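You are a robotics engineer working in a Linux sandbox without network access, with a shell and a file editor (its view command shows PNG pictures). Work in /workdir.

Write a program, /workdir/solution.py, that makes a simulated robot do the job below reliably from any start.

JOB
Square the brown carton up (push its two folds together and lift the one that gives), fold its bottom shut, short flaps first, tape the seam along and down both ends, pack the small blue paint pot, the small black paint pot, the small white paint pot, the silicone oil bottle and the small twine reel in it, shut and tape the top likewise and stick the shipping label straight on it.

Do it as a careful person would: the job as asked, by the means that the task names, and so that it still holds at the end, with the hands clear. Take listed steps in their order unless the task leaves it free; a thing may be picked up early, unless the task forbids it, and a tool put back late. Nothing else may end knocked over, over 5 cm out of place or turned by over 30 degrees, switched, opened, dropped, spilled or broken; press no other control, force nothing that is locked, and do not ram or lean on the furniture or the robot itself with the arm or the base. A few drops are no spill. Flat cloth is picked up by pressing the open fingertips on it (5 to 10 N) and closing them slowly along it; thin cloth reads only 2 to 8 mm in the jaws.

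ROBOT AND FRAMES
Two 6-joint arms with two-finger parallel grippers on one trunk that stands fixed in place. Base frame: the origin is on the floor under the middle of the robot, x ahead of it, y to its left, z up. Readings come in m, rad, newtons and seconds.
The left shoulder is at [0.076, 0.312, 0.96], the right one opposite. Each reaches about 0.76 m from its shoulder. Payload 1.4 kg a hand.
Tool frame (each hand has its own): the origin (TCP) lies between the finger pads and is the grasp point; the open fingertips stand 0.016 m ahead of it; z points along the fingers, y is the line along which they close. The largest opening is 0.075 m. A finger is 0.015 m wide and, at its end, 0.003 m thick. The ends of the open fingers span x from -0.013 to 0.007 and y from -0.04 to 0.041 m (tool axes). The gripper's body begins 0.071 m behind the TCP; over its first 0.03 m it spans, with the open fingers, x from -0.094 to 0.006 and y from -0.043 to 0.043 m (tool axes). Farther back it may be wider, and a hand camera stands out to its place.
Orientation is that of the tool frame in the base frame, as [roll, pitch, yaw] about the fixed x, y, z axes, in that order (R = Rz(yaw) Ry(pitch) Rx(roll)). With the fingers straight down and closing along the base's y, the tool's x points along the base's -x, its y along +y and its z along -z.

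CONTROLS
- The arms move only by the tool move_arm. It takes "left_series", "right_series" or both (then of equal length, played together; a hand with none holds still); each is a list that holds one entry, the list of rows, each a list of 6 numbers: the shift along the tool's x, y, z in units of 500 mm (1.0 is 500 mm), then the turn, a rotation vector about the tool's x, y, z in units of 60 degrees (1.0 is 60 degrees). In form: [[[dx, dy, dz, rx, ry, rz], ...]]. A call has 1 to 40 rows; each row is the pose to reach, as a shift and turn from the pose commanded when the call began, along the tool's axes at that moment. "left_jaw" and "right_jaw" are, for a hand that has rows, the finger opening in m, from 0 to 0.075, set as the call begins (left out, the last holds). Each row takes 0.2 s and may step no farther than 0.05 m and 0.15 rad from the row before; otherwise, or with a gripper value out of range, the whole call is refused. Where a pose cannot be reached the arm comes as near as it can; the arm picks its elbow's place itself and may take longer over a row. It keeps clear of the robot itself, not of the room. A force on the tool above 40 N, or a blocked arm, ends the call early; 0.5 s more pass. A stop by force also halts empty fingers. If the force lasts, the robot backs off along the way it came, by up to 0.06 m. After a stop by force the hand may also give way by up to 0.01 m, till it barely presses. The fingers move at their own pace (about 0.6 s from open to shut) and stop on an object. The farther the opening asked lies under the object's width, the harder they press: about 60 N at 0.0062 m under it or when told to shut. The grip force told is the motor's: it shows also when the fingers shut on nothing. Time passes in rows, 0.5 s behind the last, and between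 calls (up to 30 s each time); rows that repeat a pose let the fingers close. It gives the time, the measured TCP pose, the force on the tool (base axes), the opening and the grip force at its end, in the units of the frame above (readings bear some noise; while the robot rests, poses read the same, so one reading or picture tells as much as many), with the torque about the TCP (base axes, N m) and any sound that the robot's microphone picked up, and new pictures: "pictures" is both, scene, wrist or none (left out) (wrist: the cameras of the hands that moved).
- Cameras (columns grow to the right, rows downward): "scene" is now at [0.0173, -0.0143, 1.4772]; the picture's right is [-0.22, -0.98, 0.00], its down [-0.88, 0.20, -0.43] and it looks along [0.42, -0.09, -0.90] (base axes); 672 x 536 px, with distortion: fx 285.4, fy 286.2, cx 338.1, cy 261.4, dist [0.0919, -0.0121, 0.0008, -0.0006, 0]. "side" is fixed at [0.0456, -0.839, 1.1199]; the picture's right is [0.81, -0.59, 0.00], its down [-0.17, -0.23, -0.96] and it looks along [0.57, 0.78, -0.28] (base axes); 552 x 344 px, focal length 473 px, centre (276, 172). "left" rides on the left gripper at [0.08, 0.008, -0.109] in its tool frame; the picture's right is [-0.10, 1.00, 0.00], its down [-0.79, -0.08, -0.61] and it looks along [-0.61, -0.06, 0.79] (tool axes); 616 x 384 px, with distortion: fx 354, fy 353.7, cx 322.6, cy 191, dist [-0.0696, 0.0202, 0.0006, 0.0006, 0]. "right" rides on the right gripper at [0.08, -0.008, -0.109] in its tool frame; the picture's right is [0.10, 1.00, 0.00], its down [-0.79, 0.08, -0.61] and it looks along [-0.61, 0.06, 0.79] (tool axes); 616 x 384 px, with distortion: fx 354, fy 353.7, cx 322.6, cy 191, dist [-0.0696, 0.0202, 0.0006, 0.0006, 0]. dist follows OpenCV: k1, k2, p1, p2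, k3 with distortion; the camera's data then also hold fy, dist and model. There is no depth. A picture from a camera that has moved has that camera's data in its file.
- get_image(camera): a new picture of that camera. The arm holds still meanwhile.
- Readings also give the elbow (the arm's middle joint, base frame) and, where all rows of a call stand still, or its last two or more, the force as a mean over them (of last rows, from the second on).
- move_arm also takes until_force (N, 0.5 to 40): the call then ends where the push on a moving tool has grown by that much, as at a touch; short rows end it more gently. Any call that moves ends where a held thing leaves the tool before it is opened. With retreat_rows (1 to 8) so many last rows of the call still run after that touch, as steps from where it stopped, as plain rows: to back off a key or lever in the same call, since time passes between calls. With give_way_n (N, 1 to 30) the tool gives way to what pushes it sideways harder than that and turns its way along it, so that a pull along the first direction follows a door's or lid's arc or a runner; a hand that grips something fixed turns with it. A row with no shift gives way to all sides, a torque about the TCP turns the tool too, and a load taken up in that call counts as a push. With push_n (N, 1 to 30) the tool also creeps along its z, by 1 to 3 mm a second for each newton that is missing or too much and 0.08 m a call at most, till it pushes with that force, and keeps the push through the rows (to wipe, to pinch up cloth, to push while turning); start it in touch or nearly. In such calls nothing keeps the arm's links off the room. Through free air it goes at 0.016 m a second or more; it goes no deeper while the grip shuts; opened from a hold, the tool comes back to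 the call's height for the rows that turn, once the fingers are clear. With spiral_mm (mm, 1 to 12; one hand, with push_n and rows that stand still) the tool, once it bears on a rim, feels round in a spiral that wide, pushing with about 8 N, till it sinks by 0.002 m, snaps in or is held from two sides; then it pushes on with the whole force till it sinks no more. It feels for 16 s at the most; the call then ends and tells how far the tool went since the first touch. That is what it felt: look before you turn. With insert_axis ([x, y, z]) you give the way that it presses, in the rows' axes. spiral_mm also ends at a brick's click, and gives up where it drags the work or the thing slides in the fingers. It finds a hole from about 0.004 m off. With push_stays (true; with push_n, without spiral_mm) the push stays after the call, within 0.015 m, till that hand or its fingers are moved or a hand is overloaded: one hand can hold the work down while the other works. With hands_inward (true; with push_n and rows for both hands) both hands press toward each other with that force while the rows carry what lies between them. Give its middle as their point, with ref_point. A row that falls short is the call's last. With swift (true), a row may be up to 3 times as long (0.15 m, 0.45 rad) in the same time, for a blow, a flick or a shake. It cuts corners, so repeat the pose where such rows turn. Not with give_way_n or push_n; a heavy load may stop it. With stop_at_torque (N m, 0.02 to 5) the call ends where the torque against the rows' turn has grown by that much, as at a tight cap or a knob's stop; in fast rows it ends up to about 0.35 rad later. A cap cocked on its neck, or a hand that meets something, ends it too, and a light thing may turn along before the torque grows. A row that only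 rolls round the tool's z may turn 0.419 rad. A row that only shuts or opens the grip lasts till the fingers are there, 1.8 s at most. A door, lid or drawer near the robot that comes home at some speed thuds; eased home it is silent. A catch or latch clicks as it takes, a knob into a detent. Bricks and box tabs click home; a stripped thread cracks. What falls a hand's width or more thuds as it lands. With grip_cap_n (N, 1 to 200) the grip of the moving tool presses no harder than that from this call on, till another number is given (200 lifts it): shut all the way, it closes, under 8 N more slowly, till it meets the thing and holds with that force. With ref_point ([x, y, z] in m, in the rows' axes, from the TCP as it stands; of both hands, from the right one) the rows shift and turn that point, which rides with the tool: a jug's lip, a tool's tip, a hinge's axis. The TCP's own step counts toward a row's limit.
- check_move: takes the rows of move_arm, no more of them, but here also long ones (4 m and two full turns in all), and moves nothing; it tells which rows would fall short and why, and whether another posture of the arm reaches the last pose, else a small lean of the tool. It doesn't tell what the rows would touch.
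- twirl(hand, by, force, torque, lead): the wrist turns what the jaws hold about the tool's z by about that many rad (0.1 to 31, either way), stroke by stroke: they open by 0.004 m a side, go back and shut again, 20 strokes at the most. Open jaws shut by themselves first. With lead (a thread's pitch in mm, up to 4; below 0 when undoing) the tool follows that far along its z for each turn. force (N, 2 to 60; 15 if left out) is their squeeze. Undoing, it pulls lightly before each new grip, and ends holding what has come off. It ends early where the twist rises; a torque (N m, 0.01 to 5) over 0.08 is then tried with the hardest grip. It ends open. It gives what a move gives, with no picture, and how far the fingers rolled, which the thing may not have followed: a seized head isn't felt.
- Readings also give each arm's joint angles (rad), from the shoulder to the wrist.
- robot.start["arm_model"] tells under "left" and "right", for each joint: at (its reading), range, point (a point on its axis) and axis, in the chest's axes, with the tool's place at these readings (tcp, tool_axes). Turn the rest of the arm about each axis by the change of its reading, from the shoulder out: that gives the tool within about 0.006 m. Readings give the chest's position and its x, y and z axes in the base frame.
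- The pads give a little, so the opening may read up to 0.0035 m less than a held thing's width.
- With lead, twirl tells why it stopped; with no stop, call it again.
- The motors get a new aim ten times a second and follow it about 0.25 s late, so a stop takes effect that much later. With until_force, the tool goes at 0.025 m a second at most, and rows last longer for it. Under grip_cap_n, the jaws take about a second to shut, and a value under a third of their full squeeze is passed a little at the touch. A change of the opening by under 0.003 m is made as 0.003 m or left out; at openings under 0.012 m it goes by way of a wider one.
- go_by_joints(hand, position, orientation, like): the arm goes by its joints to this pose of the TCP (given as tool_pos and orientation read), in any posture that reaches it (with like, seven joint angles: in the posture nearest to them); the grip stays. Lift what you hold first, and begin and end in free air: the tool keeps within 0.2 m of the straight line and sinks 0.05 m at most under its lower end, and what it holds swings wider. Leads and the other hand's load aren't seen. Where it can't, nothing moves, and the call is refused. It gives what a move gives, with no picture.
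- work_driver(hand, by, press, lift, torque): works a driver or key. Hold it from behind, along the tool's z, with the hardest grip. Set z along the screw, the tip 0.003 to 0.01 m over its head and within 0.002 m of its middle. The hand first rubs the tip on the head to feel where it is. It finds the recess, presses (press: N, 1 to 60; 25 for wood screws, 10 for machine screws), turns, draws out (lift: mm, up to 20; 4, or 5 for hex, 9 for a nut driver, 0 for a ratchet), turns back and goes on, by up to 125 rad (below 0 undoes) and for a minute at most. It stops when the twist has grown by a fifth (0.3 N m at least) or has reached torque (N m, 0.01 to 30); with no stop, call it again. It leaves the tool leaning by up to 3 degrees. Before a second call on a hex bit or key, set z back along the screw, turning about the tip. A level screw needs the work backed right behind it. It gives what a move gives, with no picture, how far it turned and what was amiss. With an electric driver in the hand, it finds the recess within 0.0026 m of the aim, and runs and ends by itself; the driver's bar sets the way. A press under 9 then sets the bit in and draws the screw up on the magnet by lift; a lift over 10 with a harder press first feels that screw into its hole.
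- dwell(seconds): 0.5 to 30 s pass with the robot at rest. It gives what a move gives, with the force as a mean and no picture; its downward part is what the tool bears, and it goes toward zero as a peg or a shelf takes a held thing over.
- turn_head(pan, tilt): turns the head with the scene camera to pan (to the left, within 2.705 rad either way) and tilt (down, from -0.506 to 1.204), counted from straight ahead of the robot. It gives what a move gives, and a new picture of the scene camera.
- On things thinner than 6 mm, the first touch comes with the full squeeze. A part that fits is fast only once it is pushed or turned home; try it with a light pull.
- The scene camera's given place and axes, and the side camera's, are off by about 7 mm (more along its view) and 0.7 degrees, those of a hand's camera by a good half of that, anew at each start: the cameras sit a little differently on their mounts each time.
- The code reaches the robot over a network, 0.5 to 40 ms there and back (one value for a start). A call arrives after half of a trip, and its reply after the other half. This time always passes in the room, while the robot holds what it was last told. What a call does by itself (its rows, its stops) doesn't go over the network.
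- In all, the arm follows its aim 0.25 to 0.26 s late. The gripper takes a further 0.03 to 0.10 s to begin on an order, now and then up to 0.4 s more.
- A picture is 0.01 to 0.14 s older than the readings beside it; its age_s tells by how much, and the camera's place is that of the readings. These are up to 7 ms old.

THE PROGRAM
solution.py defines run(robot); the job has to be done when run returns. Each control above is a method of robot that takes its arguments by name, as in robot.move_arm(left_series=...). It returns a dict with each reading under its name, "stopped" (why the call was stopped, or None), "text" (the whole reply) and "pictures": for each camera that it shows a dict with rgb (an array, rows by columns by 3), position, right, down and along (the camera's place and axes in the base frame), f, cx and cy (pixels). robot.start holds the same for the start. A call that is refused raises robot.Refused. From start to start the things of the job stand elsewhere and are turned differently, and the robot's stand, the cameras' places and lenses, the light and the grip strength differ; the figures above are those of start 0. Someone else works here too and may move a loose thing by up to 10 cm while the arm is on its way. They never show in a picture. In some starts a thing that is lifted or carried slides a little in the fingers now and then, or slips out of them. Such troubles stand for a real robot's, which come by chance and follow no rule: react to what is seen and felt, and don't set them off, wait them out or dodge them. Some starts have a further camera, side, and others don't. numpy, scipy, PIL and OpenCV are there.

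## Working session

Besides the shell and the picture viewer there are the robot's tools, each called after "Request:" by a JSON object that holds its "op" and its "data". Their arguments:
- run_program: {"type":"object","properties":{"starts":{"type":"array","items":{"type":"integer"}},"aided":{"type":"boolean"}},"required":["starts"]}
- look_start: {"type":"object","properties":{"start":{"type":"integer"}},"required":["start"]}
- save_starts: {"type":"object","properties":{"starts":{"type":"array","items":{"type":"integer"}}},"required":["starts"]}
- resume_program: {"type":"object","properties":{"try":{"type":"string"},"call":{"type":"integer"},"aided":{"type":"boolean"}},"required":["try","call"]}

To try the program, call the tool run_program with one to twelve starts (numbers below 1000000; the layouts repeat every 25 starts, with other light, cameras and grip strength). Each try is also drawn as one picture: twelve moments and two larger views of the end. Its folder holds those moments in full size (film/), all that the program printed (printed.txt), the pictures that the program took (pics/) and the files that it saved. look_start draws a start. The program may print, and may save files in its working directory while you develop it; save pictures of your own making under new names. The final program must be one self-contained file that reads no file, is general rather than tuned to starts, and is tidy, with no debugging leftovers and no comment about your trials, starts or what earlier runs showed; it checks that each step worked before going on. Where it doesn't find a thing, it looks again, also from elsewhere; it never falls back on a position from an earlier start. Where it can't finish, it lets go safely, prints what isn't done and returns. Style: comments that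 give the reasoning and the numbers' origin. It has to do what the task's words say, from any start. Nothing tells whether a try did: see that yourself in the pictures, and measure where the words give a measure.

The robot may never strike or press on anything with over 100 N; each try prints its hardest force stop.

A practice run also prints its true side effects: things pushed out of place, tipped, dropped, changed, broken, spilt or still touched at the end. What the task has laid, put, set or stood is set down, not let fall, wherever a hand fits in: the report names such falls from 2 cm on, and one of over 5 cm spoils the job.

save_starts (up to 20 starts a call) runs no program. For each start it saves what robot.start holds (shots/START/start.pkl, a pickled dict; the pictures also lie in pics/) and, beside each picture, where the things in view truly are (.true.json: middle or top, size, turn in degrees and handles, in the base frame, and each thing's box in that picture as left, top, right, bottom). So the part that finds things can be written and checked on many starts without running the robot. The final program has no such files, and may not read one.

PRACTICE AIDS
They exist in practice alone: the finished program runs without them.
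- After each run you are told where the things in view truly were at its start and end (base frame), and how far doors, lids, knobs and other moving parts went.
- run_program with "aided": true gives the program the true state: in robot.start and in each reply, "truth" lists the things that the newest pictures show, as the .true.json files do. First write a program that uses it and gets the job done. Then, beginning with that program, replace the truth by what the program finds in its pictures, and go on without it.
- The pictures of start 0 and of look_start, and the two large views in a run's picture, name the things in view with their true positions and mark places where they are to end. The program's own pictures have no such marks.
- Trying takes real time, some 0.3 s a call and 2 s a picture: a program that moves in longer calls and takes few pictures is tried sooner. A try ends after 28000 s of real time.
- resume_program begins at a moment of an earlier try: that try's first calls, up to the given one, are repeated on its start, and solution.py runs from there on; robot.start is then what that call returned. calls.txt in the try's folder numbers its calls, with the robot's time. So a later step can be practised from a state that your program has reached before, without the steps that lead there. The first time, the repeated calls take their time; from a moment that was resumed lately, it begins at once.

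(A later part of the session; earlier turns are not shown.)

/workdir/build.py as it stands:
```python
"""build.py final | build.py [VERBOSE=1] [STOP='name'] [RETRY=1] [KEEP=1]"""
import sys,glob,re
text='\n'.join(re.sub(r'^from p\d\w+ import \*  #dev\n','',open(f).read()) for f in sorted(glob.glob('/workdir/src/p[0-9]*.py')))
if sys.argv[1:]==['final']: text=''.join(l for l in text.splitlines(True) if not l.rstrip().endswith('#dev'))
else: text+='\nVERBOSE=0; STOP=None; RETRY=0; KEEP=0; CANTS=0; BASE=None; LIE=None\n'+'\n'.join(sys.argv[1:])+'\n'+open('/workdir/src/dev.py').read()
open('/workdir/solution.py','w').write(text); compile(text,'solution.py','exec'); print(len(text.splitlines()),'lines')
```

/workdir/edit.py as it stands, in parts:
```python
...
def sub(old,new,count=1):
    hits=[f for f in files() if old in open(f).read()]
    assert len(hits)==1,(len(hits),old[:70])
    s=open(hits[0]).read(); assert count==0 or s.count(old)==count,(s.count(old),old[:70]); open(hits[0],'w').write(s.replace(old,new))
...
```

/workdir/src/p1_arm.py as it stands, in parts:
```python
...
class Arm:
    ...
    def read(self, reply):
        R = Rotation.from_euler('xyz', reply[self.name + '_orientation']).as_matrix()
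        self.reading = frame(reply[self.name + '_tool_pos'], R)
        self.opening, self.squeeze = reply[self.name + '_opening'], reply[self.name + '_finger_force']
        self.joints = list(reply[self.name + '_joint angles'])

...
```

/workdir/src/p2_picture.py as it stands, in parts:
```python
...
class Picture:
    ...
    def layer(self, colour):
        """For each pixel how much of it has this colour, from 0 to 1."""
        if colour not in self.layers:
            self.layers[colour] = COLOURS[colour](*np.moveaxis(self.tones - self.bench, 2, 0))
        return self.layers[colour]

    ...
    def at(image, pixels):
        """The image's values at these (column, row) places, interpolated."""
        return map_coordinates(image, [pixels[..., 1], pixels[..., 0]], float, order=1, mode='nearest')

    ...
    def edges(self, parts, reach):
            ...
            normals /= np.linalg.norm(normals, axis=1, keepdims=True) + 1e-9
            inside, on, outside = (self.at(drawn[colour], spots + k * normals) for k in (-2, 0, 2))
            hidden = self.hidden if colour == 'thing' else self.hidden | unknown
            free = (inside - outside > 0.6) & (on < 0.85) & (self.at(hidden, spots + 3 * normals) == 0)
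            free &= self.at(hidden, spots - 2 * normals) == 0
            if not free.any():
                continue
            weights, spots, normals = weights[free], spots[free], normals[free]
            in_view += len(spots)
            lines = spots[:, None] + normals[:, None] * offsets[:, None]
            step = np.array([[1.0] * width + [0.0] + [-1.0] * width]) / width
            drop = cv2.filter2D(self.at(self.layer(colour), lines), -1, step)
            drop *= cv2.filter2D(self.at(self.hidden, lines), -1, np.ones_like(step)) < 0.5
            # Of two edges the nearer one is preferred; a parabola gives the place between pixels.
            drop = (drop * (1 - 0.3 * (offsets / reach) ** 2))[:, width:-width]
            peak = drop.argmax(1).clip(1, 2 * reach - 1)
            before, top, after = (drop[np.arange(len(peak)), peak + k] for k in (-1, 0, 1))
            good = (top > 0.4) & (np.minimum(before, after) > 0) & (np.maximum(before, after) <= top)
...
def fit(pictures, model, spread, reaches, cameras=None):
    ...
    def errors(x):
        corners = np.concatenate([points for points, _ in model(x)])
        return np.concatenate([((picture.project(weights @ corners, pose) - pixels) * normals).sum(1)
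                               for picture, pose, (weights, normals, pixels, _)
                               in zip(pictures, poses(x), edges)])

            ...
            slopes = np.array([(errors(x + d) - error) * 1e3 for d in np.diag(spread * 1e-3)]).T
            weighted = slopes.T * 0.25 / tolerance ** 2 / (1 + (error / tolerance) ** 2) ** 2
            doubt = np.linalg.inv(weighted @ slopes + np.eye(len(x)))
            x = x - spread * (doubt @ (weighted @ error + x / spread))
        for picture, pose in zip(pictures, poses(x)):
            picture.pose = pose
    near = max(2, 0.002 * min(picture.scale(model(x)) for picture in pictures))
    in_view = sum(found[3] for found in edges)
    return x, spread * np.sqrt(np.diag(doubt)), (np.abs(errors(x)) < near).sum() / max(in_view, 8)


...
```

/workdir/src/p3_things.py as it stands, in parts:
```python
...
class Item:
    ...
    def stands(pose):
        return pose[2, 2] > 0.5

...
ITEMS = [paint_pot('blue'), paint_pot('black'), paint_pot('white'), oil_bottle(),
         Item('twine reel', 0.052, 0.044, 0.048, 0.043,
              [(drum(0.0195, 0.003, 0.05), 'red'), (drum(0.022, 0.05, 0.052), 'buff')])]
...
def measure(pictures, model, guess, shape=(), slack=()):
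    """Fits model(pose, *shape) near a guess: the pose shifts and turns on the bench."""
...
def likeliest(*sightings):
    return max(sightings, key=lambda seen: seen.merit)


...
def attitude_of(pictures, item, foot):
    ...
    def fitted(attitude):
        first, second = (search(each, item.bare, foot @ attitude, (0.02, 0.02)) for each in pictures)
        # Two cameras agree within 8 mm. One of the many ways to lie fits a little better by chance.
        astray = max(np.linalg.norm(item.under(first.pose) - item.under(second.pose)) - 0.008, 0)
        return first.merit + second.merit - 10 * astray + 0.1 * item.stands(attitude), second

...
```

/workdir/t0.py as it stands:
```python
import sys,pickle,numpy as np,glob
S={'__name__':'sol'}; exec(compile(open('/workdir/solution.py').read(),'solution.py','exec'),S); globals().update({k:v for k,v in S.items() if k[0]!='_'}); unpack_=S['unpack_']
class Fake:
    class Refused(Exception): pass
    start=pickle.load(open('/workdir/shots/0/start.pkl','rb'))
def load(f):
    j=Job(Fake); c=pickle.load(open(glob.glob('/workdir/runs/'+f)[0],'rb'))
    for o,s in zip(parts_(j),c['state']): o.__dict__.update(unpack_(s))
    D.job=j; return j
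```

View /workdir/v/m.png

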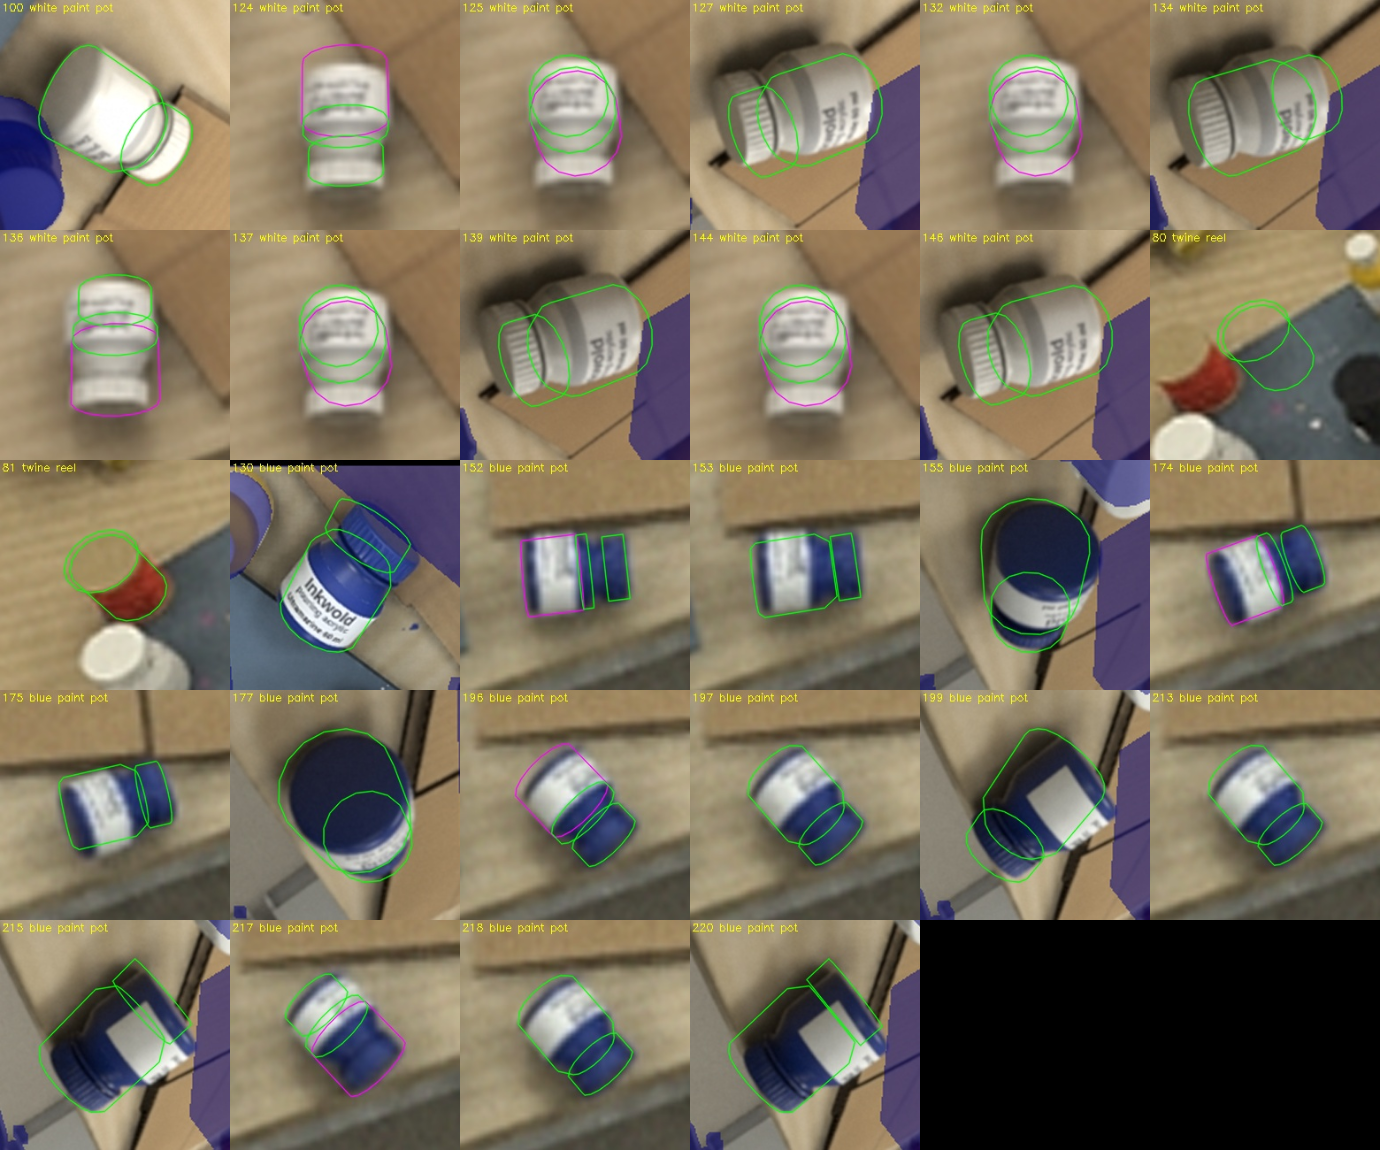

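```bash
cd /workdir; for r in runs/143_*; do echo -n "${r: -3}: "; for w in "black paint pot" "white paint pot" "oil bottle"; do grep -h "$w \[" $r/out.txt | awk '{for(i=1;i<=NF;i++) if($i=="e" && $(i-3)<0.7) printf "%s ", $(i-3)}'; echo -n "| "; done; echo; done
cat > /tmp/e.py <<'E'
from edit import *
sub("""            in_view += len(spots)
""","""            # Buff shows no outline against the bench.
            in_view += (self.at(self.layer('bench'), spots + 4 * normals) < 0.5).sum() if colour == 'buff' else len(spots)
""")
sub("""    return x, spread * np.sqrt(np.diag(doubt)), (np.abs(errors(x)) < near).sum() / max(in_view, 8)""",
"""    return x, spread * np.sqrt(np.diag(doubt)), min((np.abs(errors(x)) < near).sum() / max(in_view, 8), 1)""")
sub("- 10 * astray + 0.1 * item.stands(attitude), second","- 10 * astray + 0.1 * item.stands(attitude), likeliest(second, first)")
E
PYTHONPATH=. python /tmp/e.py; python build.py VERBOSE=1 RETRY=1; cat > /tmp/a.py <<'E'
exec(open('t0.py').read())
for f in sorted(glob.glob('runs/145_*/see*.pkl')):
    d,what,M,shape,t=pickle.load(open(f,'rb'))
    if 'reel' not in what: continue
    p=object.__new__(Picture); p.__dict__.update(d)
    s=measure([p],ITEMS[4].model,M); print(f[5:],round(s.share,2),round(s.score,2))
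E
python /tmp/a.py | head -12
```

```text
171: 0.44 | 0.67 | | 
172: 0.62 0.46 0.41 0.39 0.69 0.21 0.32 0.30 0.50 0.24 0.33 0.36 0.61 0.46 0.41 0.57 0.69 0.41 | | | 
173: 0.32 0.64 0.46 | 0.03 0.25 0.57 0.42 0.50 0.15 0.56 0.00 0.31 0.47 0.47 0.31 0.20 0.48 | 0.00 0.50 0.56 0.53 0.55 0.26 0.27 0.53 0.56 0.55 0.51 0.56 0.55 0.55 0.58 0.28 0.34 0.54 0.53 0.48 0.60 0.61 0.29 0.34 0.48 0.59 0.56 0.56 0.10 0.38 0.55 0.56 0.53 0.67 0.65 0.32 0.46 0.54 0.56 | 
174: | | | 
175: 0.35 | | | 
176: | | | 
177: | | | 
178: | | | 
179: | | | 
180: | | | 
181: | | | 
182: | 0.00 | | 
3057 lines
145_start172/see0080_016.pkl 0.05 0.04
145_start186/see0048_010.pkl 0.0 -0.05
145_start189/see0080_016.pkl 0.12 0.08
145_start189/see0081_017.pkl 0.97 0.63
145_start189/see0082_018.pkl 0.97 0.64
145_start189/see0084_019.pkl 1.0 0.61
145_start189/see0086_020.pkl 1 0.67
145_start189/see0090_021.pkl 1.0 0.64
145_start189/see0091_022.pkl 0.97 0.64
145_start189/see0093_023.pkl 1 0.61
145_start189/see0095_024.pkl 1 0.67
145_start189/see0099_025.pkl 0.97 0.64
```

```bash
cd /workdir; cat build.py; python build.py final; awk 'length>120{print FILENAME": "FNR": "length": "$0}' solution.py; sed -n 1,330p src/p1_arm.py
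```

```text
"""build.py final | build.py [VERBOSE=1] [STOP='name'] [RETRY=1] [KEEP=1]"""
import sys,glob,re
text='\n'.join(re.sub(r'^from p\d\w+ import \*  #dev\n','',open(f).read()) for f in sorted(glob.glob('/workdir/src/p[0-9]*.py')))
if sys.argv[1:]==['final']: text=''.join(l for l in text.splitlines(True) if not l.rstrip().endswith('#dev'))
else: text+='\nVERBOSE=0; STOP=None; RETRY=0; KEEP=0; CANTS=0; BASE=None; LIE=None\n'+'\n'.join(sys.argv[1:])+'\n'+open('/workdir/src/dev.py').read()
open('/workdir/solution.py','w').write(text); compile(text,'solution.py','exec'); print(len(text.splitlines()),'lines')
2806 lines
solution.py: 759: 122:             in_view += (self.at(self.layer('bench'), spots + 4 * normals) < 0.5).sum() if colour == 'buff' else len(spots)
solution.py: 1387: 122:             carton.pose, carton.square, carton.flaps, picture = seen.pose, seen.shape[0], seen.shape[1:], seen.pictures[0]
solution.py: 1454: 123:         grid = cuboid(np.arange(-0.1, 0.1, 0.004), [-HALF_LENGTH - CARD / 2], np.arange(0, self.carton.rim - 0.004, 0.004))
solution.py: 1798: 124:             cost=lambda way: abs(way[1]) / 100 + apart(way[2], place) + np.linalg.norm(turn_between(way[2], place)) / 10)[0]
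solution.py: 1807: 121:         now, home = (np.linalg.norm((app(pose, ROLL) - SHOULDER * [1, -1, 1])[:2]) for pose in (self.gun, self.gun_home))
solution.py: 1848: 127:                                lambda way: way_up(*way), cost=lambda way: abs(way[1]) / 1000 + way[2] / 2 + abs(way[3]) / 1000)
solution.py: 1852: 131:         down = arm.choose(itertools.product([-up[0]], places, (12, 24)), lambda way: way_down(*way), self.clutter('gun', 'handle'),
solution.py: 2481: 122:             return carton.pose @ frame(foot, Rx(pitch) @ Ry(-share * lean) @ Rz(-90)) @ frame(UP * item.grip, PACKING_AIM)
solution.py: 2547: 122:         left.lead([laying(y, z) for y, z in ((0.03, 0.08), (0.03, 0.06), (0.036, 0.04), (0.04, 0.025), (0.04, 0.015))], 5)
solution.py: 2620: 123:         end = frame(goal[:3, 3], Rz(np.clip(wrapped(yaw_of(inv(carton.pose) @ goal), 180), -30, 30)) @ carton.pose[:3, :3])
solution.py: 2629: 121:                          cost=lambda way: abs(way[0]) / 1000 - arm.choose([end], lambda end: [pinching(way, end)])[1])[0]
solution.py: 2759: 125:                 elif self.carton.box().distance(self.carton.point(*app(inv(self.carton.pose), arm.pose[:3, 3])[:2])) < -0.03:
"""Square up a flat carton, shut and tape its bottom, pack it, shut and tape its top and label it.

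The file has four parts: geometry, the arms, the cameras, and the job.
Lengths are in m and forces in N; joint angles are in rad, all other angles in degrees.
"""
import copy
import itertools
import re

import cv2
import numpy as np
from scipy.ndimage import map_coordinates
from scipy.optimize import least_squares
from scipy.sparse.csgraph import dijkstra
from scipy.spatial.distance import cdist
from scipy.spatial.transform import Rotation


class Trouble(Exception):
    """A step did not come off."""


class Blocked(Trouble):
    """An arm has come up against something, and the robot has taken its push away."""


# ---------------------------------------------------------------------------------------------
# Geometry
# ---------------------------------------------------------------------------------------------

ZERO = np.zeros(3)
UP = np.array([0.0, 0.0, 1.0])
CORNERS = np.array(list(itertools.product((-1.0, 1.0), repeat=3)))
TABLE = 0.74  # height of the bench


def unit(v):
    return np.asarray(v, float) / np.linalg.norm(v)


def turn(axis, degrees):
    c, s = np.cos(np.radians(degrees)), np.sin(np.radians(degrees))
    i, j = (axis + 1) % 3, (axis + 2) % 3
    R = np.eye(3)
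    R[i, i], R[i, j], R[j, i], R[j, j] = c, -s, s, c
    return R


def Rx(degrees):
    return turn(0, degrees)


def Ry(degrees):
    return turn(1, degrees)


def Rz(degrees):
    return turn(2, degrees)


def axes(z, x):
    """The rotation with this z axis whose x axis comes nearest to x."""
    z = unit(z)
    y = unit(np.cross(z, x))
    return np.c_[np.cross(y, z), y, z]


def frame(origin=ZERO, R=None):
    M = np.eye(4)
    M[:3, 3] = origin
    if R is not None:
        M[:3, :3] = R
    return M


def on_table(x, y, yaw=0.0):
    return frame([x, y, TABLE], Rz(yaw))


def inv(M):
    return frame(-M[:3, :3].T @ M[:3, 3], M[:3, :3].T)


def app(M, points):
    """Points given in the frame M, in the frame that M is given in."""
    return np.asarray(points, float) @ M[:3, :3].T + M[:3, 3]


def moved(M, shift):
    return frame(M[:3, 3] + shift, M[:3, :3])


def twist(x):
    """The frame of a shift and a rotation vector."""
    return frame(x[:3], Rotation.from_rotvec(x[3:]).as_matrix())


def turn_between(A, B):
    return Rotation.from_matrix(A[:3, :3].T @ B[:3, :3]).as_rotvec()


def apart(A, B):
    return np.linalg.norm(A[:3, 3] - B[:3, 3])


def blend(A, B, u):
    R = A[:3, :3] @ Rotation.from_rotvec(turn_between(A, B) * u).as_matrix()
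    return frame(A[:3, 3] * (1 - u) + B[:3, 3] * u, R)


def yaw_of(M):
    return np.degrees(np.arctan2(M[1, 0], M[0, 0]))


def wrapped(degrees, period=360):
    return (degrees + period / 2) % period - period / 2


class Box:
    """A cuboid round the origin of a frame."""

    def __init__(self, M, size):
        self.frame, self.half = M, np.asarray(size, float) / 2

    def corners(self):
        return app(self.frame, CORNERS * self.half)

    def distance(self, points):
        beyond = np.abs(app(inv(self.frame), points)) - self.half
        return np.linalg.norm(beyond.clip(0), axis=-1) + beyond.max(-1).clip(None, 0)


def block(foot, x, y, height):
    """A box that stands on the origin of a frame."""
    return Box(foot @ frame(UP * height / 2), [x, y, height])


def distance(points, boxes):
    return np.min([np.ones(points.shape[:-1])] + [box.distance(points) for box in boxes], axis=0)


# ---------------------------------------------------------------------------------------------
# The arms
# ---------------------------------------------------------------------------------------------

# Links and ranges as robot.start["arm_model"] gives them, without the joint that stays locked.
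SHOULDER = np.array([0.06, 0.3, 0.96])
SHOULDER_OUT, UPPER_ARM, FOREARM, FOREARM_BEND, WRIST = 0.02, 0.264, 0.25224, 0.2402, 0.074
TOOL = np.array([0.044, 0.0, 0.166])
# The elbow's range begins 0.2 rad past the stretched arm, where the arm would lose its reach.
LOW = np.array([-2.583, -1.536, FOREARM_BEND + 0.2, -1.536, 0.035, -2.059])
HIGH = np.array([3.019, 2.059, 3.054, 1.536, 3.107, 2.059])

# Each joint is a servo spring (N m/rad) with dry friction (N m). Its gear bends too (rad/N m),
# which the motor's reading does not show.
SERVO = np.array([80.0, 80.0, 80.0, 10.0, 10.0, 10.0])
FRICTION = np.array([0.27, 0.9, 0.65, 0.07, 0.055, 0.065])
GEAR = np.array([0.001, 0.001, 0.001, 0.015, 0.015, 0.015])
GIVE = 1 / SERVO + GEAR
HAND_WEIGHT, HAND_MIDDLE = 10.0, np.array([-0.038, 0.0, -0.115])

# Places on the hand, in tool axes: the middle of the fingertips, their camera-side corner, the pads' middle.
TIP = np.array([-0.003, 0.0, 0.016])
HEEL = np.array([0.006, 0.0, 0.016])
PAD = np.array([-0.005, 0.0, 0.006])
# A finger is a wedge: z along it, how far its back reaches along -x, and its thickness.
FINGER = np.array([(0.016, -0.012, 0.003), (0.008, -0.017, 0.005), (0.0, -0.022, 0.007),
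                   (-0.01, -0.03, 0.01), (-0.02, -0.038, 0.012), (-0.03, -0.048, 0.015),
                   (-0.04, -0.058, 0.018), (-0.05, -0.075, 0.023), (-0.058, -0.097, 0.028),
                   (-0.071, -0.097, 0.028)])
HAND_BODY = np.array(
    [(x, y, z) for x in (-0.088, -0.057, -0.025, 0.006) for y in (-0.043, 0, 0.043)
     for z in (-0.073, -0.087)]
    + [(-0.044 + 0.03 * np.cos(a), 0.03 * np.sin(a), z) for a in np.arange(8) * np.pi / 4
       for z in (-0.105, -0.125, -0.145)]
    + [(-0.095, y, -0.108) for y in (-0.015, 0.015)])
HAND_CAMERA = np.array(
    [(x, 0, -0.112) for x in (0.01, 0.035, 0.06)]
    + [(0.086 + x, y, -0.117 + z) for x, z in ((0.017, 0), (-0.017, 0), (0, 0.017), (0, -0.017))
       for y in (-0.02, 0.02)])
# Balls (x, y, z, radius) that hold the hand, and the radii of those along the links.
HAND_BALLS = np.array([(-0.005, 0, -0.01, 0.03), (-0.04, 0, -0.07, 0.06), (-0.044, 0, -0.12, 0.045),
                       (0.03, 0, -0.112, 0.025), (0.086, 0, -0.117, 0.03)])
LINK_RADII = np.array([0.036, 0.036, 0.045, 0.035, 0.05, 0.05, 0.05, 0.05, 0.055, 0.055])
TRUNK = [Box(frame([0, 0, 0.5]), [0.316, 0.75, 0.73]), Box(frame([0, 0, 0.945]), [0.18, 0.82, 0.15]),
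         Box(frame([0, 0, 1.25]), [0.14, 0.16, 0.6])]
BENCH = Box(frame([0.72, 0, TABLE - 0.1]), [1.0, 2.0, 0.2])
# About how far the hand moves for one rad of each joint.
LEVERS = np.array([0.45, 0.4, 0.35, 0.25, 0.2, 0.12])
DICE = np.random.default_rng(0)


def aim(heading, tilt, roll=0.0):
    """Fingers that lean by tilt from straight down toward a heading; roll 0: camera underneath."""
    return Rz(heading) @ Ry(-tilt) @ np.diag([-1.0, 1.0, -1.0]) @ Rz(roll)


def touching(point, R, part=TIP):
    """The tool pose that puts this part of the hand on the point."""
    return frame(point - R @ part, R)


def finger_points(opening, side):
    return np.array([(x, side * (opening / 2 + y), z) for z, back, thick in FINGER
                     for x in np.linspace(back, HEEL[0], 2 + int(-back / 0.025))
                     for y in (0, thick)])


def hand_points(opening):
    return np.r_[finger_points(opening, 1), finger_points(opening, -1), HAND_BODY, HAND_CAMERA]


class Load:
    """What a hand carries: balls that hold it, its weight and its middle, in tool axes."""

    def __init__(self, balls=(), weight=0.0, middle=ZERO):
        self.balls, self.weight, self.middle = np.reshape(balls, (-1, 4)), weight, middle


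class Posture:
    """An arm's links for rows of joint angles; side is 1 for the right arm and -1 for the left."""

    def __init__(self, side, angles):
        q = np.atleast_2d(angles)
        out = np.c_[np.cos(q[:, 0]), side * np.sin(q[:, 0]), np.zeros(len(q))]
        across = np.c_[-out[:, 1], out[:, 0], out[:, 2]]

        def link(drop):
            return np.sin(drop)[:, None] * out + np.cos(drop)[:, None] * UP

        base = np.tile(SHOULDER * [1, -side, 1], (len(q), 1))
        shoulder = base + SHOULDER_OUT * out
        elbow = shoulder + UPPER_ARM * link(q[:, 1])
        wrist = elbow + FOREARM * link(q[:, 1] + q[:, 2] - FOREARM_BEND)
        drop = q[:, 1:4].sum(1)
        ahead, under = link(drop), link(drop + np.pi / 2)
        palm = wrist + WRIST * ahead
        hand = Rotation.from_euler('XZ', side * np.c_[q[:, 4] - np.pi / 2, q[:, 5]]).as_matrix()
        self.tools = np.tile(np.eye(4), (len(q), 1, 1))
        self.tools[:, :3, :3] = R = np.stack([under, across, ahead], 2) @ hand
        self.tools[:, :3, 3] = palm + R @ TOOL
        self.pivots = np.stack([base, shoulder, elbow, wrist, palm, palm], 1)
        self.axes = np.stack([side * UP + 0 * out, across, across, across, side * under,
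                              side * R[:, :, 2]], 1)
        self.links = np.stack(
            [palm, palm - 0.05 * under, wrist, wrist - 0.04 * under + 0.03 * ahead]
            + [elbow + (wrist - elbow) * u for u in (0, 0.25, 0.5, 0.75)]
            + [shoulder + (elbow - shoulder) * u for u in (0.33, 0.66)], 1)

    def carry(self, points):
        """Points in tool axes, in the base frame."""
        return np.atleast_2d(points) @ self.tools[:, :3, :3].transpose(0, 2, 1) + self.tools[:, None, :3, 3]

    def levers(self, part):
        """How that part of the hand moves with each joint; times a force: the joints' torques."""
        return np.cross(self.axes, self.carry(part) - self.pivots)

    def sag(self):
        return GEAR * -HAND_WEIGHT * self.levers(HAND_MIDDLE)[..., 2]


def angles_for(side, tools):
    """Joint angles for tool poses; the elbow comes out overstretched where they lie too far."""
    tools = np.reshape(tools, (-1, 4, 4))
    R = tools[:, :3, :3]
    palm = tools[:, :3, 3] - R @ TOOL - SHOULDER * [1, -side, 1]
    swing = np.arctan2(palm[:, 1], palm[:, 0])
    out = np.c_[np.cos(swing), np.sin(swing), 0 * swing]
    across = np.cross(UP, out)
    drop = np.arctan2((R[:, :, 2] * out).sum(1), R[:, 2, 2]) % (2 * np.pi)
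    ahead = np.sin(drop)[:, None] * out + np.cos(drop)[:, None] * UP
    wrist = palm - SHOULDER_OUT * out - WRIST * ahead
    bend = ((wrist ** 2).sum(1) - UPPER_ARM ** 2 - FOREARM ** 2) / (2 * UPPER_ARM * FOREARM)
    bend = np.arccos(bend.clip(-1, 1)) - (bend - 1).clip(0)
    upper = (np.arctan2((wrist * out).sum(1), wrist[:, 2])
             - np.arctan2(FOREARM * np.sin(bend), UPPER_ARM + FOREARM * np.cos(bend)))
    hand = np.stack([np.cross(across, ahead), across, ahead], 1) @ R
    return np.c_[side * swing, upper, bend + FOREARM_BEND, drop - upper - bend - FOREARM_BEND,
                 np.pi / 2 + side * np.arctan2(-hand[:, 1, 2], hand[:, 2, 2]),
                 side * np.arctan2(-hand[:, 0, 1], hand[:, 0, 0])]


def spare(angles):
    """How far the joints stay from the ends of their ranges."""
    return np.minimum(angles - LOW, HIGH - angles).min(-1)


def find_route(start, goal, above, room, margin):
    """Way points in joint space along which room(angles) keeps the margin, or None.

    From an end that has less room the way has to draw clear steadily; the postures above the ends
    help with that. Detours come from a random roadmap whose edges are checked when a shortest path
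    first uses them.
    """
    ends = np.array([start, goal])
    at_ends = np.minimum(room(ends), margin) - 0.002

    def free(Q):
        return room(Q) >= np.minimum(margin, (at_ends + (0.1 + 4 * margin) * cdist(Q * LEVERS, ends * LEVERS)).min(1))

    def open_between(a, b):
        return free(np.linspace(a, b, 2 + int(np.linalg.norm((a - b) * LEVERS) / 0.012))).all()

    if open_between(start, goal):
        return [goal]
    for spread in (0.08, 0.14, 0.2):
        Q = start + DICE.uniform(-0.2, 1.2, (300, 1)).clip(0, 1) * (goal - start)
        Q += DICE.normal(size=Q.shape) * DICE.uniform(0.2, 1, (300, 1)) * spread / LEVERS.clip(0.3)
        Q = np.r_[above, Q].clip(LOW + 0.08, HIGH - 0.08)
        Q = np.r_[ends, Q[free(Q)][:120]]
        lengths, checked = cdist(Q * LEVERS, Q * LEVERS) ** 1.3, set()
        for _ in range(400):
            cost, onward = dijkstra(lengths, indices=1, return_predecessors=True)
            if np.isinf(cost[0]):
                break
            way = [0]
            while way[-1] != 1:
                way.append(onward[way[-1]])
            for i, j in zip(way, way[1:]):
                if (i, j) not in checked and not open_between(Q[i], Q[j]):
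                    lengths[i, j] = lengths[j, i] = 0
                    break
                checked.add((i, j))
            else:
                return list(Q[way[1:]])
    return None


class Arm:
    """One arm. Poses given to it and read from it are true ones, angles are the motors'."""
```

```bash
cd /workdir; sed -n 330,580p src/p1_arm.py; sed -n 14,68p src/p3_things.py; sed -n 250,342p src/p5_job.py
```

```text
    """One arm. Poses given to it and read from it are true ones, angles are the motors'."""

    def __init__(self, rig, name):
        self.rig, self.name, self.side = rig, name, 1 if name == 'right' else -1
        self.zero = np.zeros(6)  # true minus read joint angles, from the calibration
        self.load = Load()
        self.read(rig.robot.start)
        self.sent = self.reading

    def read(self, reply):
        R = Rotation.from_euler('xyz', reply[self.name + '_orientation']).as_matrix()
        self.reading = frame(reply[self.name + '_tool_pos'], R)
        self.opening, self.squeeze = reply[self.name + '_opening'], reply[self.name + '_finger_force']
        self.joints = list(reply[self.name + '_joint angles'])

    @property
    def other(self):
        return self.rig.left if self.side > 0 else self.rig.right

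    @property
    def ordered(self):
        return angles_for(self.side, self.sent)[0]

    @property
    def angles(self):
        """The motors' angles, less what the servos' pull bends the gears."""
        read = angles_for(self.side, self.reading)[0]
        return read - GEAR * SERVO * (self.ordered - read)

    @property
    def pose(self):
        return self.posture(self.angles).tools[0]

    def posture(self, angles):
        return Posture(self.side, angles + self.zero + Posture(self.side, angles + self.zero).sag())

    def solve(self, poses):
        true = angles_for(self.side, poses)
        return true - self.zero - Posture(self.side, true).sag()

    def heading(self, point):
        """The direction from the shoulder to a point."""
        return np.degrees(np.arctan2(point[1] + self.side * SHOULDER[1], point[0] - SHOULDER[0]))

    def give(self, angles, push=ZERO, part=TIP):
        """How far the joints give under the load and when the part pushes with that force."""
        at = Posture(self.side, angles)
        return GIVE * (at.levers(part)[0] @ push + at.levers(self.load.middle)[0, :, 2] * self.load.weight)

    def target(self, pose, push=ZERO, part=TIP, lag=0.0):
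        """The angles to order for a pose. Out of range the part keeps its place and the hand leans."""
        q = self.solve(pose)[0]
        ahead = lag + self.give(q.clip(LOW, HIGH), push, part)
        # An arm that trails its order by 0.1 m is taken for blocked.
        ahead *= min(1, 0.08 / (np.linalg.norm(ahead @ Posture(self.side, q).levers(ZERO)[0]) + 1e-6))
        low, high = LOW + 0.03 - ahead.clip(None, 0), HIGH - 0.03 - ahead.clip(0)
        if ((q < low) | (q > high)).any():
            def miss(angles):
                tool = self.posture(angles).tools[0]
                return np.r_[app(tool, part) - app(pose, part), 0.02 * turn_between(pose, tool)]

            best = least_squares(miss, q.clip(low + 0.01, high - 0.01), bounds=(low, high), gtol=1e-9)
            if np.linalg.norm(best.fun) > 0.015:
                raise Trouble(f'the {self.name} hand cannot reach {pose[:3, 3].round(2)}')
            q = best.x
        return q + ahead

    def lag(self, cap, push=ZERO, part=TIP):
        """How far the joints trail the order, scaled down to what a force of cap newtons would do."""
        q = self.angles
        lag = self.ordered - q - self.give(q, push, part)
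        force = np.linalg.lstsq(Posture(self.side, q).levers(TIP)[0] * GIVE[:, None], lag, rcond=None)[0]
        return lag * min(1.0, cap / (np.linalg.norm(force) + 1e-6))

    def balls(self, loaded=True):
        """Balls that hold the arm as it stands, and its load."""
        at = self.posture(self.angles)
        hand = np.r_[HAND_BALLS, self.load.balls] if loaded else HAND_BALLS
        return np.c_[np.r_[at.carry(hand[:, :3])[0], at.links[0]], np.r_[hand[:, 3], LINK_RADII]]

    def room(self, angles, boxes, opening=0.0, balls=None, behind=0.02):
        """For each row of angles the least distance from the boxes, the balls and the trunk.

        Only the parts of the fingers count whose z lies under behind.
        """
        at, hand = Posture(self.side, angles + self.zero), hand_points(opening)
        hand = np.r_[np.c_[hand, np.zeros(len(hand))][hand[:, 2] < behind], self.load.balls]
        points = np.concatenate([at.carry(hand[:, :3]), at.links], 1)
        gaps = distance(points, boxes)
        if balls is not None:
            between = cdist(points.reshape(-1, 3), balls[:, :3]) - balls[:, 3]
            gaps = np.minimum(gaps, between.min(1).reshape(gaps.shape))
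        # The last five balls lie on the upper arm and the elbow, which belong next to the trunk.
        gaps[:, :-5] = np.minimum(gaps[:, :-5], distance(points[:, :-5], TRUNK))
        return (gaps - np.r_[hand[:, 3], LINK_RADII]).min(1)

    def choose(self, options, poses_of, boxes=(), opening=0.0, behind=0.02, cost=lambda option: 0.0):
        """The option whose poses the arm takes best, and its merit less the option's cost.

        The merit is 0 with 0.12 rad to spare in the joints and 15 mm of room, and falls below that.
        """
        options = list(options)
        q = self.solve([poses_of(option) for option in options])
        joints = spare(q).reshape(len(options), -1).min(1)
        room = self.room(q.clip(LOW, HIGH), boxes, opening, behind=behind).reshape(len(options), -1).min(1)
        merits = 1.5 * (joints - 0.12).clip(None, 0) + 12 * (room - 0.015).clip(None, 0)
        merits -= [cost(option) for option in options]
        self.chosen = joints[merits.argmax()], room[merits.argmax()]  #dev
        return options[merits.argmax()], merits.max()

    def go(self, *poses, push=ZERO, part=TIP, **options):
        """Move along straight lines through the poses."""
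        last, way = self.pose, []
        for pose in poses:
            pieces = 1 + int(apart(last, pose) / 0.04)
            way += [self.target(blend(last, pose, (i + 1) / pieces), push, part) for i in range(pieces)]
            last = pose
        self.rig.play({self: way}, **options)

    def lead(self, poses, cap=8.0, push=ZERO, part=TIP, jaw=None, step=0.02):
        """Bring the hand to each pose in turn, ordering it ahead by what it trails (up to cap N)."""
        for pose in poses:
            self.rig.play({self: [self.target(pose, push, part, self.lag(cap, push, part))]}, step, jaw)

    def travel(self, pose, boxes, jaw=None):
        """Move to a pose through free air, round the boxes and the other arm."""
        if not self.load.weight and self.squeeze > 5 and self.opening > 0.001:
            self.grip(0.06)  # they have caught something by mistake
        for _ in range(4):
            if self.room(self.angles[None], boxes, self.opening)[0] < 0:
                self.go(moved(self.pose, UP * 0.03))
        opening, balls = max(self.opening, jaw or 0.0), self.other.balls()
        goal = self.target(pose)
        above = self.solve([moved(end, UP * z) for end in (self.pose, pose) for z in (0.04, 0.08)])
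        # A moving arm strays from its way by up to 20 mm. Where only a narrower way is open, it goes slowly.
        for margin, step in ((0.04, 0.045), (0.018, 0.035), (0.005, 0.02)):
            way = find_route(self.angles.clip(LOW, HIGH), goal - self.give(goal), above,
                             lambda Q: self.room(Q, [BENCH, *boxes], opening, balls), margin)
            if way is not None:
                return self.rig.play({self: [q + self.give(q) for q in way]}, step, jaw)
            print('    NARROW', D.n, self.name, margin)  #dev
        raise Trouble(f'the {self.name} arm finds no way to {pose[:3, 3].round(2)}')

    def grip(self, jaw, force=None):
        """Set the fingers and wait for them; a force caps this and all later grips."""
        cap = {} if force is None else {'grip_cap_n': force}
        self.rig.play({self: [self.ordered] * 4}, jaw=jaw, **cap)
        return self.opening


class Rig:
    """The robot: its two arms, and the calls that move them."""

    def __init__(self, robot):
        self.robot = robot
        self.left, self.right = Arm(self, 'left'), Arm(self, 'right')
        self.arms = self.left, self.right
        self.heard = ''  #dev

    def call(self, control, **arguments):
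        try:
            reply = getattr(self.robot, control)(**arguments)
        except self.robot.Refused as why:
            raise Trouble(f'{control} was refused: {why}') from why
        if 'left_tool_pos' in reply:
            for arm in self.arms:
                arm.read(reply)
        self.heard += str(reply.get('heard') or '')  #dev
        return reply

    def play(self, ways, step=0.03, jaw=None, patience=2, brushes=0, **options):
        """Move arms through equally many way points (angles), in rows of at most step metres."""
        rows = {arm: [arm.ordered] for arm in ways}
        for points in zip(*ways.values()):
            goals = {arm: q.clip(LOW + 0.005, HIGH - 0.005) for arm, q in zip(ways, points)}
            count = 1
            for arm, goal in goals.items():
                tools = Posture(arm.side, np.linspace(rows[arm][-1], goal, 11)).tools
                for A, B in zip(tools, tools[1:]):
                    # A row may turn 0.15 rad; short rows turn less in proportion.
                    turned = np.linalg.norm(turn_between(A, B)) / min(0.135, 6 * step)
                    count = max(count, int(np.ceil(10 * max(apart(A, B) / step, turned))))
            for arm, goal in goals.items():
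                rows[arm] += list(np.linspace(rows[arm][-1], goal, count + 1)[1:])
        idle = {arm: [arm.ordered] for arm in self.arms if arm not in ways}
        for first in range(1, len(rows[arm]), 40):
            stopped = self.send({arm: Q[first:first + 40] for arm, Q in rows.items()}, jaw, options)
            if not stopped:
                continue
            # Fingers that only brush past a flap count as having held it and lost it.
            brushed = 'left the tool' in stopped and not any(arm.load.weight for arm in ways)
            row = re.search(r'row (\d+)', stopped)
            if not row or not (brushed and brushes < 30 or 'short by' in stopped and patience):
                raise (Blocked if 'blocked' in stopped else Trouble)(f'a move ended early: {stopped}')
            if brushed and idle:
                self.play(idle)
            if brushed and idle and brushes % 5 == 4:
                jaw = min(arm.opening + 0.004, 0.075)  # a flap that is cocked between them stops every row
            rest = {arm: Q[first + int(row[1]) - brushed:] for arm, Q in rows.items()}
            if rest[arm]:
                self.play(rest, step, jaw, patience - (not brushed), brushes + brushed, **options)
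            return

    def send(self, rows, jaw, options):
        """One call of move_arm. Returns why it ended early, or None."""
        arguments = dict(options)
        tools = {arm: [arm.sent, *Posture(arm.side, Q).tools] for arm, Q in rows.items()}
        for arm in rows:
            arguments[arm.name + '_series'] = [[
                np.r_[app(inv(arm.sent), M[:3, 3]) / 0.5, turn_between(arm.sent, M) / (np.pi / 3)].tolist()
                for M in tools[arm][1:]]]
            if jaw is not None:
                arguments[arm.name + '_jaw'] = float(jaw)
        reply = self.call('move_arm', **arguments)
        if reply['stopped']:
            # After a stop of either arm, the rows of both count from where the hands are.
            for arm in self.arms:
                arm.sent = arm.reading
            print('    STOP' if 'left the tool' not in reply['stopped'] else '    lost', D.n, [a.name for a in rows], reply['stopped'][:90] if 'left the tool' not in reply['stopped'] else '')  #dev
            return reply['stopped']
        short = {arm: re.search(r'row (\d+).*short by ([\d.]+) m and ([\d.]+) rad', str(text))
                 for arm in rows for key, text in reply.items() if key.startswith(arm.name + ' hand')}
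        short = {arm: found for arm, found in short.items() if found}
        for arm in rows:
            # A row that falls short is the call's last, for both arms.
            last = min([int(found[1]) for found in short.values()] + [len(rows[arm])])
            before, arm.sent = tools[arm][last - 1:last + 1]
            if arm in short:
                missing = max(float(short[arm][2]) / (apart(before, arm.sent) + 0.002),
                              float(short[arm][3]) / (np.linalg.norm(turn_between(before, arm.sent)) + 0.02))
                self.order_anew(arm, blend(arm.sent, before, min(1.5 * missing, 1)))
        return next((found[0] for found in short.values()), None)

    def order_anew(self, arm, tool):
        """The robot does not tell where it aims after a row fell short, so it is given a pose outright."""
        arm.sent = tool
        try:
            self.call('go_by_joints', hand=arm.name, position=tool[:3, 3].tolist(), like=arm.joints,
                      orientation=Rotation.from_matrix(tool[:3, :3]).as_euler('xyz').tolist())
        except Trouble as why:
            print(f'The {arm.name} arm may aim some millimetres off: {why}.')

    def lead(self, pairs, cap=6.0, step=0.02):
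        """Arm.lead for both hands at once, through pairs of poses (left, right)."""
        for pair in pairs:
            self.play({arm: [arm.target(pose, lag=arm.lag(cap))] for arm, pose in zip(self.arms, pair)}, step)
def cuboid(xs, ys, zs):
    return np.array(list(itertools.product(xs, ys, zs)))


def rigid(parts):
    """The model of a rigid thing: its parts at a given pose."""
    return lambda M: [(app(M, points), colour) for points, colour in parts]


# The carton, between the mid-planes of its walls. Its frame has y along the seam and z toward the
# end that is up; its sides are named as the robot sees them while it stands.
HALF_WIDTH, HALF_LENGTH, WALL, FLAP, CARD = 0.0775, 0.105, 0.101, 0.078, 0.0035
NEAR, LEFT, FAR, RIGHT = range(4)
OPEN, SHUT = np.zeros(4), np.full(4, 90.0)


def carton_wall(side, square):
    """A frame in the middle of a wall, x outward; square is the angle between the walls."""
    across = Rz(square - 90) @ [HALF_WIDTH, 0, 0]
    middle = (-across, [0, HALF_LENGTH, 0], across, [0, -HALF_LENGTH, 0])[side]
    return frame(middle, Rz(180 - 90 * side + side % 2 * (square - 90)))


def carton_plates(middle, square, upper=OPEN, lower=OPEN):
    """For each side its wall, its upper flap and its lower flap."""
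    plates = []
    for side in range(4):
        wall, width = middle @ carton_wall(side, square), 2 * (HALF_LENGTH, HALF_WIDTH)[side % 2]
        plates.append(Box(wall, [CARD, width, WALL]))
        for end, angle in ((1, upper[side]), (-1, lower[side])):
            # The short flaps are hinged one card's thickness deeper, so that they lie underneath.
            crease = frame(UP * end * (WALL / 2 - CARD * (side % 2)), Ry(-end * angle))
            plates.append(Box(wall @ crease @ frame(UP * end * FLAP / 2), [CARD, width - 0.005, FLAP]))
    return plates


def lying_plates(M, square, far_flaps=OPEN):
    """The carton on its long wall, whose middle is at M; y points along that wall to the left fold."""
    across = Rz(square - 90) @ [HALF_WIDTH, 0, 0]
    return carton_plates(M @ frame(UP * CARD / 2, Ry(-90)) @ frame(across), square, OPEN, far_flaps)


def card(plates):
    return [(plate.corners(), 'card') for plate in plates]


def flat_carton(M):
    return card(lying_plates(M, 2))


# The tape gun lies on its side. Its frame is in the middle of the handle, x toward the head.
GUN_HEIGHT, GUN_WEIGHT, GUN_MIDDLE = 0.029, 3.7, np.array([0.115, 0.012, 0])
ROLL, ROLLER, ROLLER_RADIUS = np.array([0.13, 0.027, 0]), np.array([0.234, -0.032, 0]), 0.012
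GUN_BALLS = np.array([(-0.04, 0, 0, 0.025), (0, 0, 0, 0.025), (0.04, 0, 0, 0.025), (*ROLL, 0.058),
                      (0.17, 0, 0, 0.035), (0.225, -0.025, 0, 0.032)])

    def move_gun(self, place):
        for moves in itertools.count():
            self.park()
            self.locate_gun()
            if apart(self.gun, place) < 0.025 and np.linalg.norm(turn_between(self.gun, place)) < np.radians(8):
                return
            if moves == 5:
                raise Trouble('the gun does not get to its place')
            if self.gun[2, 2] > -0.5:
                self.carry_gun(place)
            elif not self.turn_gun_over():
                self.carry_gun(self.gun_home)

    def put_gun_back(self):
        self.move_gun(self.gun_home)

    def slide_flat(self):
        """Press the carton flat and slide it to its place; the open fingertips hold better than the bench."""
        arm, goal = self.right, self.flat_goal

        def fingers(flat, z, square=0.0):
            top = Rx(-square) @ [0, -2 * HALF_WIDTH, 0] + [0, 2 * HALF_WIDTH - 0.08, z]
            return touching(app(flat, top), flat[:3, :3] @ aim(0, 15))

        for strokes in range(4):
            self.locate_lying()
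            if (apart(self.lying, goal) < 0.015 and abs(yaw_of(inv(goal) @ self.lying)) < 7
                    and (self.square < 3 or strokes)):
                return
            self.approach(self.locate_lying,
                          lambda: arm.travel(fingers(self.lying, 0.05, self.square), self.clutter(), jaw=0.075))
            start = self.lying
            arm.lead([fingers(start, 0.025, self.square)])
            arm.go(fingers(start, 0.007, self.square / 2), fingers(start, 0.007), push=-8 * UP, step=0.01)
            # The bench's friction takes about half of the push, and the carton turns less than the hand.
            push = 4 * (goal - start)[:3, 3] / max(apart(goal, start), 0.015) - 8 * UP
            end = fingers(goal, 0.007) @ frame(R=Rz(np.clip(yaw_of(inv(goal) @ start), -10, 10)))
            arm.go(blend(fingers(start, 0.007), end, 0.5), end, push=push, step=0.012)
            arm.lead([end], 4, push, step=0.012)
            arm.go(moved(arm.pose, UP * 0.06), step=0.015)
            # Its creases keep some of a bend that they have had.
            self.lying, self.square = goal, max(self.square - 10, 2)
            self.park(arm)
        if apart(self.locate_lying(), goal) > 0.03 or abs(yaw_of(inv(goal) @ self.lying)) > 15:
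            raise Trouble('the flat carton does not slide to its place')

    def push_folds(self):
        """Press the two folds together and lift the right one, which gives."""
        left, right = self.rig.arms
        (stop, merit), ((heading, tilt, roll), _) = (self.lean_at_fold(arm, self.lying) for arm in self.rig.arms)
        if VERBOSE: print('   leans', stop, round(merit, 2), np.round(left.chosen, 3), heading, tilt, roll, np.round(right.chosen, 3))  #dev
        if merit < -0.45:
            raise Trouble('the left hand has no room at its fold')

        def at_left(out, z):
            return touching(app(self.lying, [0, FLAT_FOLDS[0] + out, z]), self.lying[:3, :3] @ aim(*stop))

        def at_wall(angle, along, z=0.004):
            """The right fingertips that far along the right wall when it has risen by angle."""
            place = Rx(-angle) @ [0, -along, 0] + [0, -HALF_LENGTH, z]
            R = aim(heading, np.interp(angle, [40, 85, 135], [tilt, 35, 18]), roll)
            return touching(app(self.lying, place), self.lying[:3, :3] @ R)

        def hover():
            left.travel(at_left(0.011, 0.045), self.clutter(), 0)
            # The gap between the right fingertips takes the fold's edge.
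            right.travel(at_wall(0, 0.172, 0.045), self.clutter(), 0.008)

        self.approach(self.locate_lying, hover)
        self.rig.lead([(at_left(0.011, z), at_wall(0, 0.172, z)) for z in (0.025, 0.008, -0.002)])
        trace('landed', self.lying)  #dev
        inward = self.lying[:3, 1]
        # The squeeze gives the friction that lifts the fold; as the wall rises it is eased off.
        for squeeze, angle in ((4, 0), (12, 0), (12, 12), (6, 20), (2, 40))[0 if self.square < 18 else 3:]:
            lift = inward * squeeze + UP * (1 if angle else -2)
            # Till the left fingertips bear on the fold, their push lifts them; so they aim under the bench's top.
            stopping = at_left(-0.001, -0.005 if squeeze == 4 else 0.002)
            # Flat card is stiff between the hands, so they meet it slowly.
            self.rig.play({left: [left.target(stopping, -inward * squeeze - 3 * UP)],
                           right: [right.target(at_wall(angle, 0.15 - angle / 13000), lift)]},
                          0.004 if squeeze == 4 else 0.012)
            trace(f'F{squeeze} a{angle}', self.lying)  #dev
            if app(left.pose, TIP)[2] > TABLE + 0.025:
                raise Trouble('the left fingertips have missed the fold')
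        for angle in (55, 70, 85, 85):
            # The left hand may give way, and the carton slides with it.
            given = app(inv(self.lying) @ left.pose, TIP)[1] - FLAT_FOLDS[0] - 0.003
            self.lying = moved(self.lying, inward * max(given, 0))
            right.lead([at_wall(angle, 0.15)], 5, step=0.012)
        trace('85', self.lying)  #dev
        # If it has only tilted up, the folds are still 0.365 m apart instead of 0.27 m.
        if np.linalg.norm(app(left.pose, TIP) - app(right.pose, TIP)) > 0.305:
```

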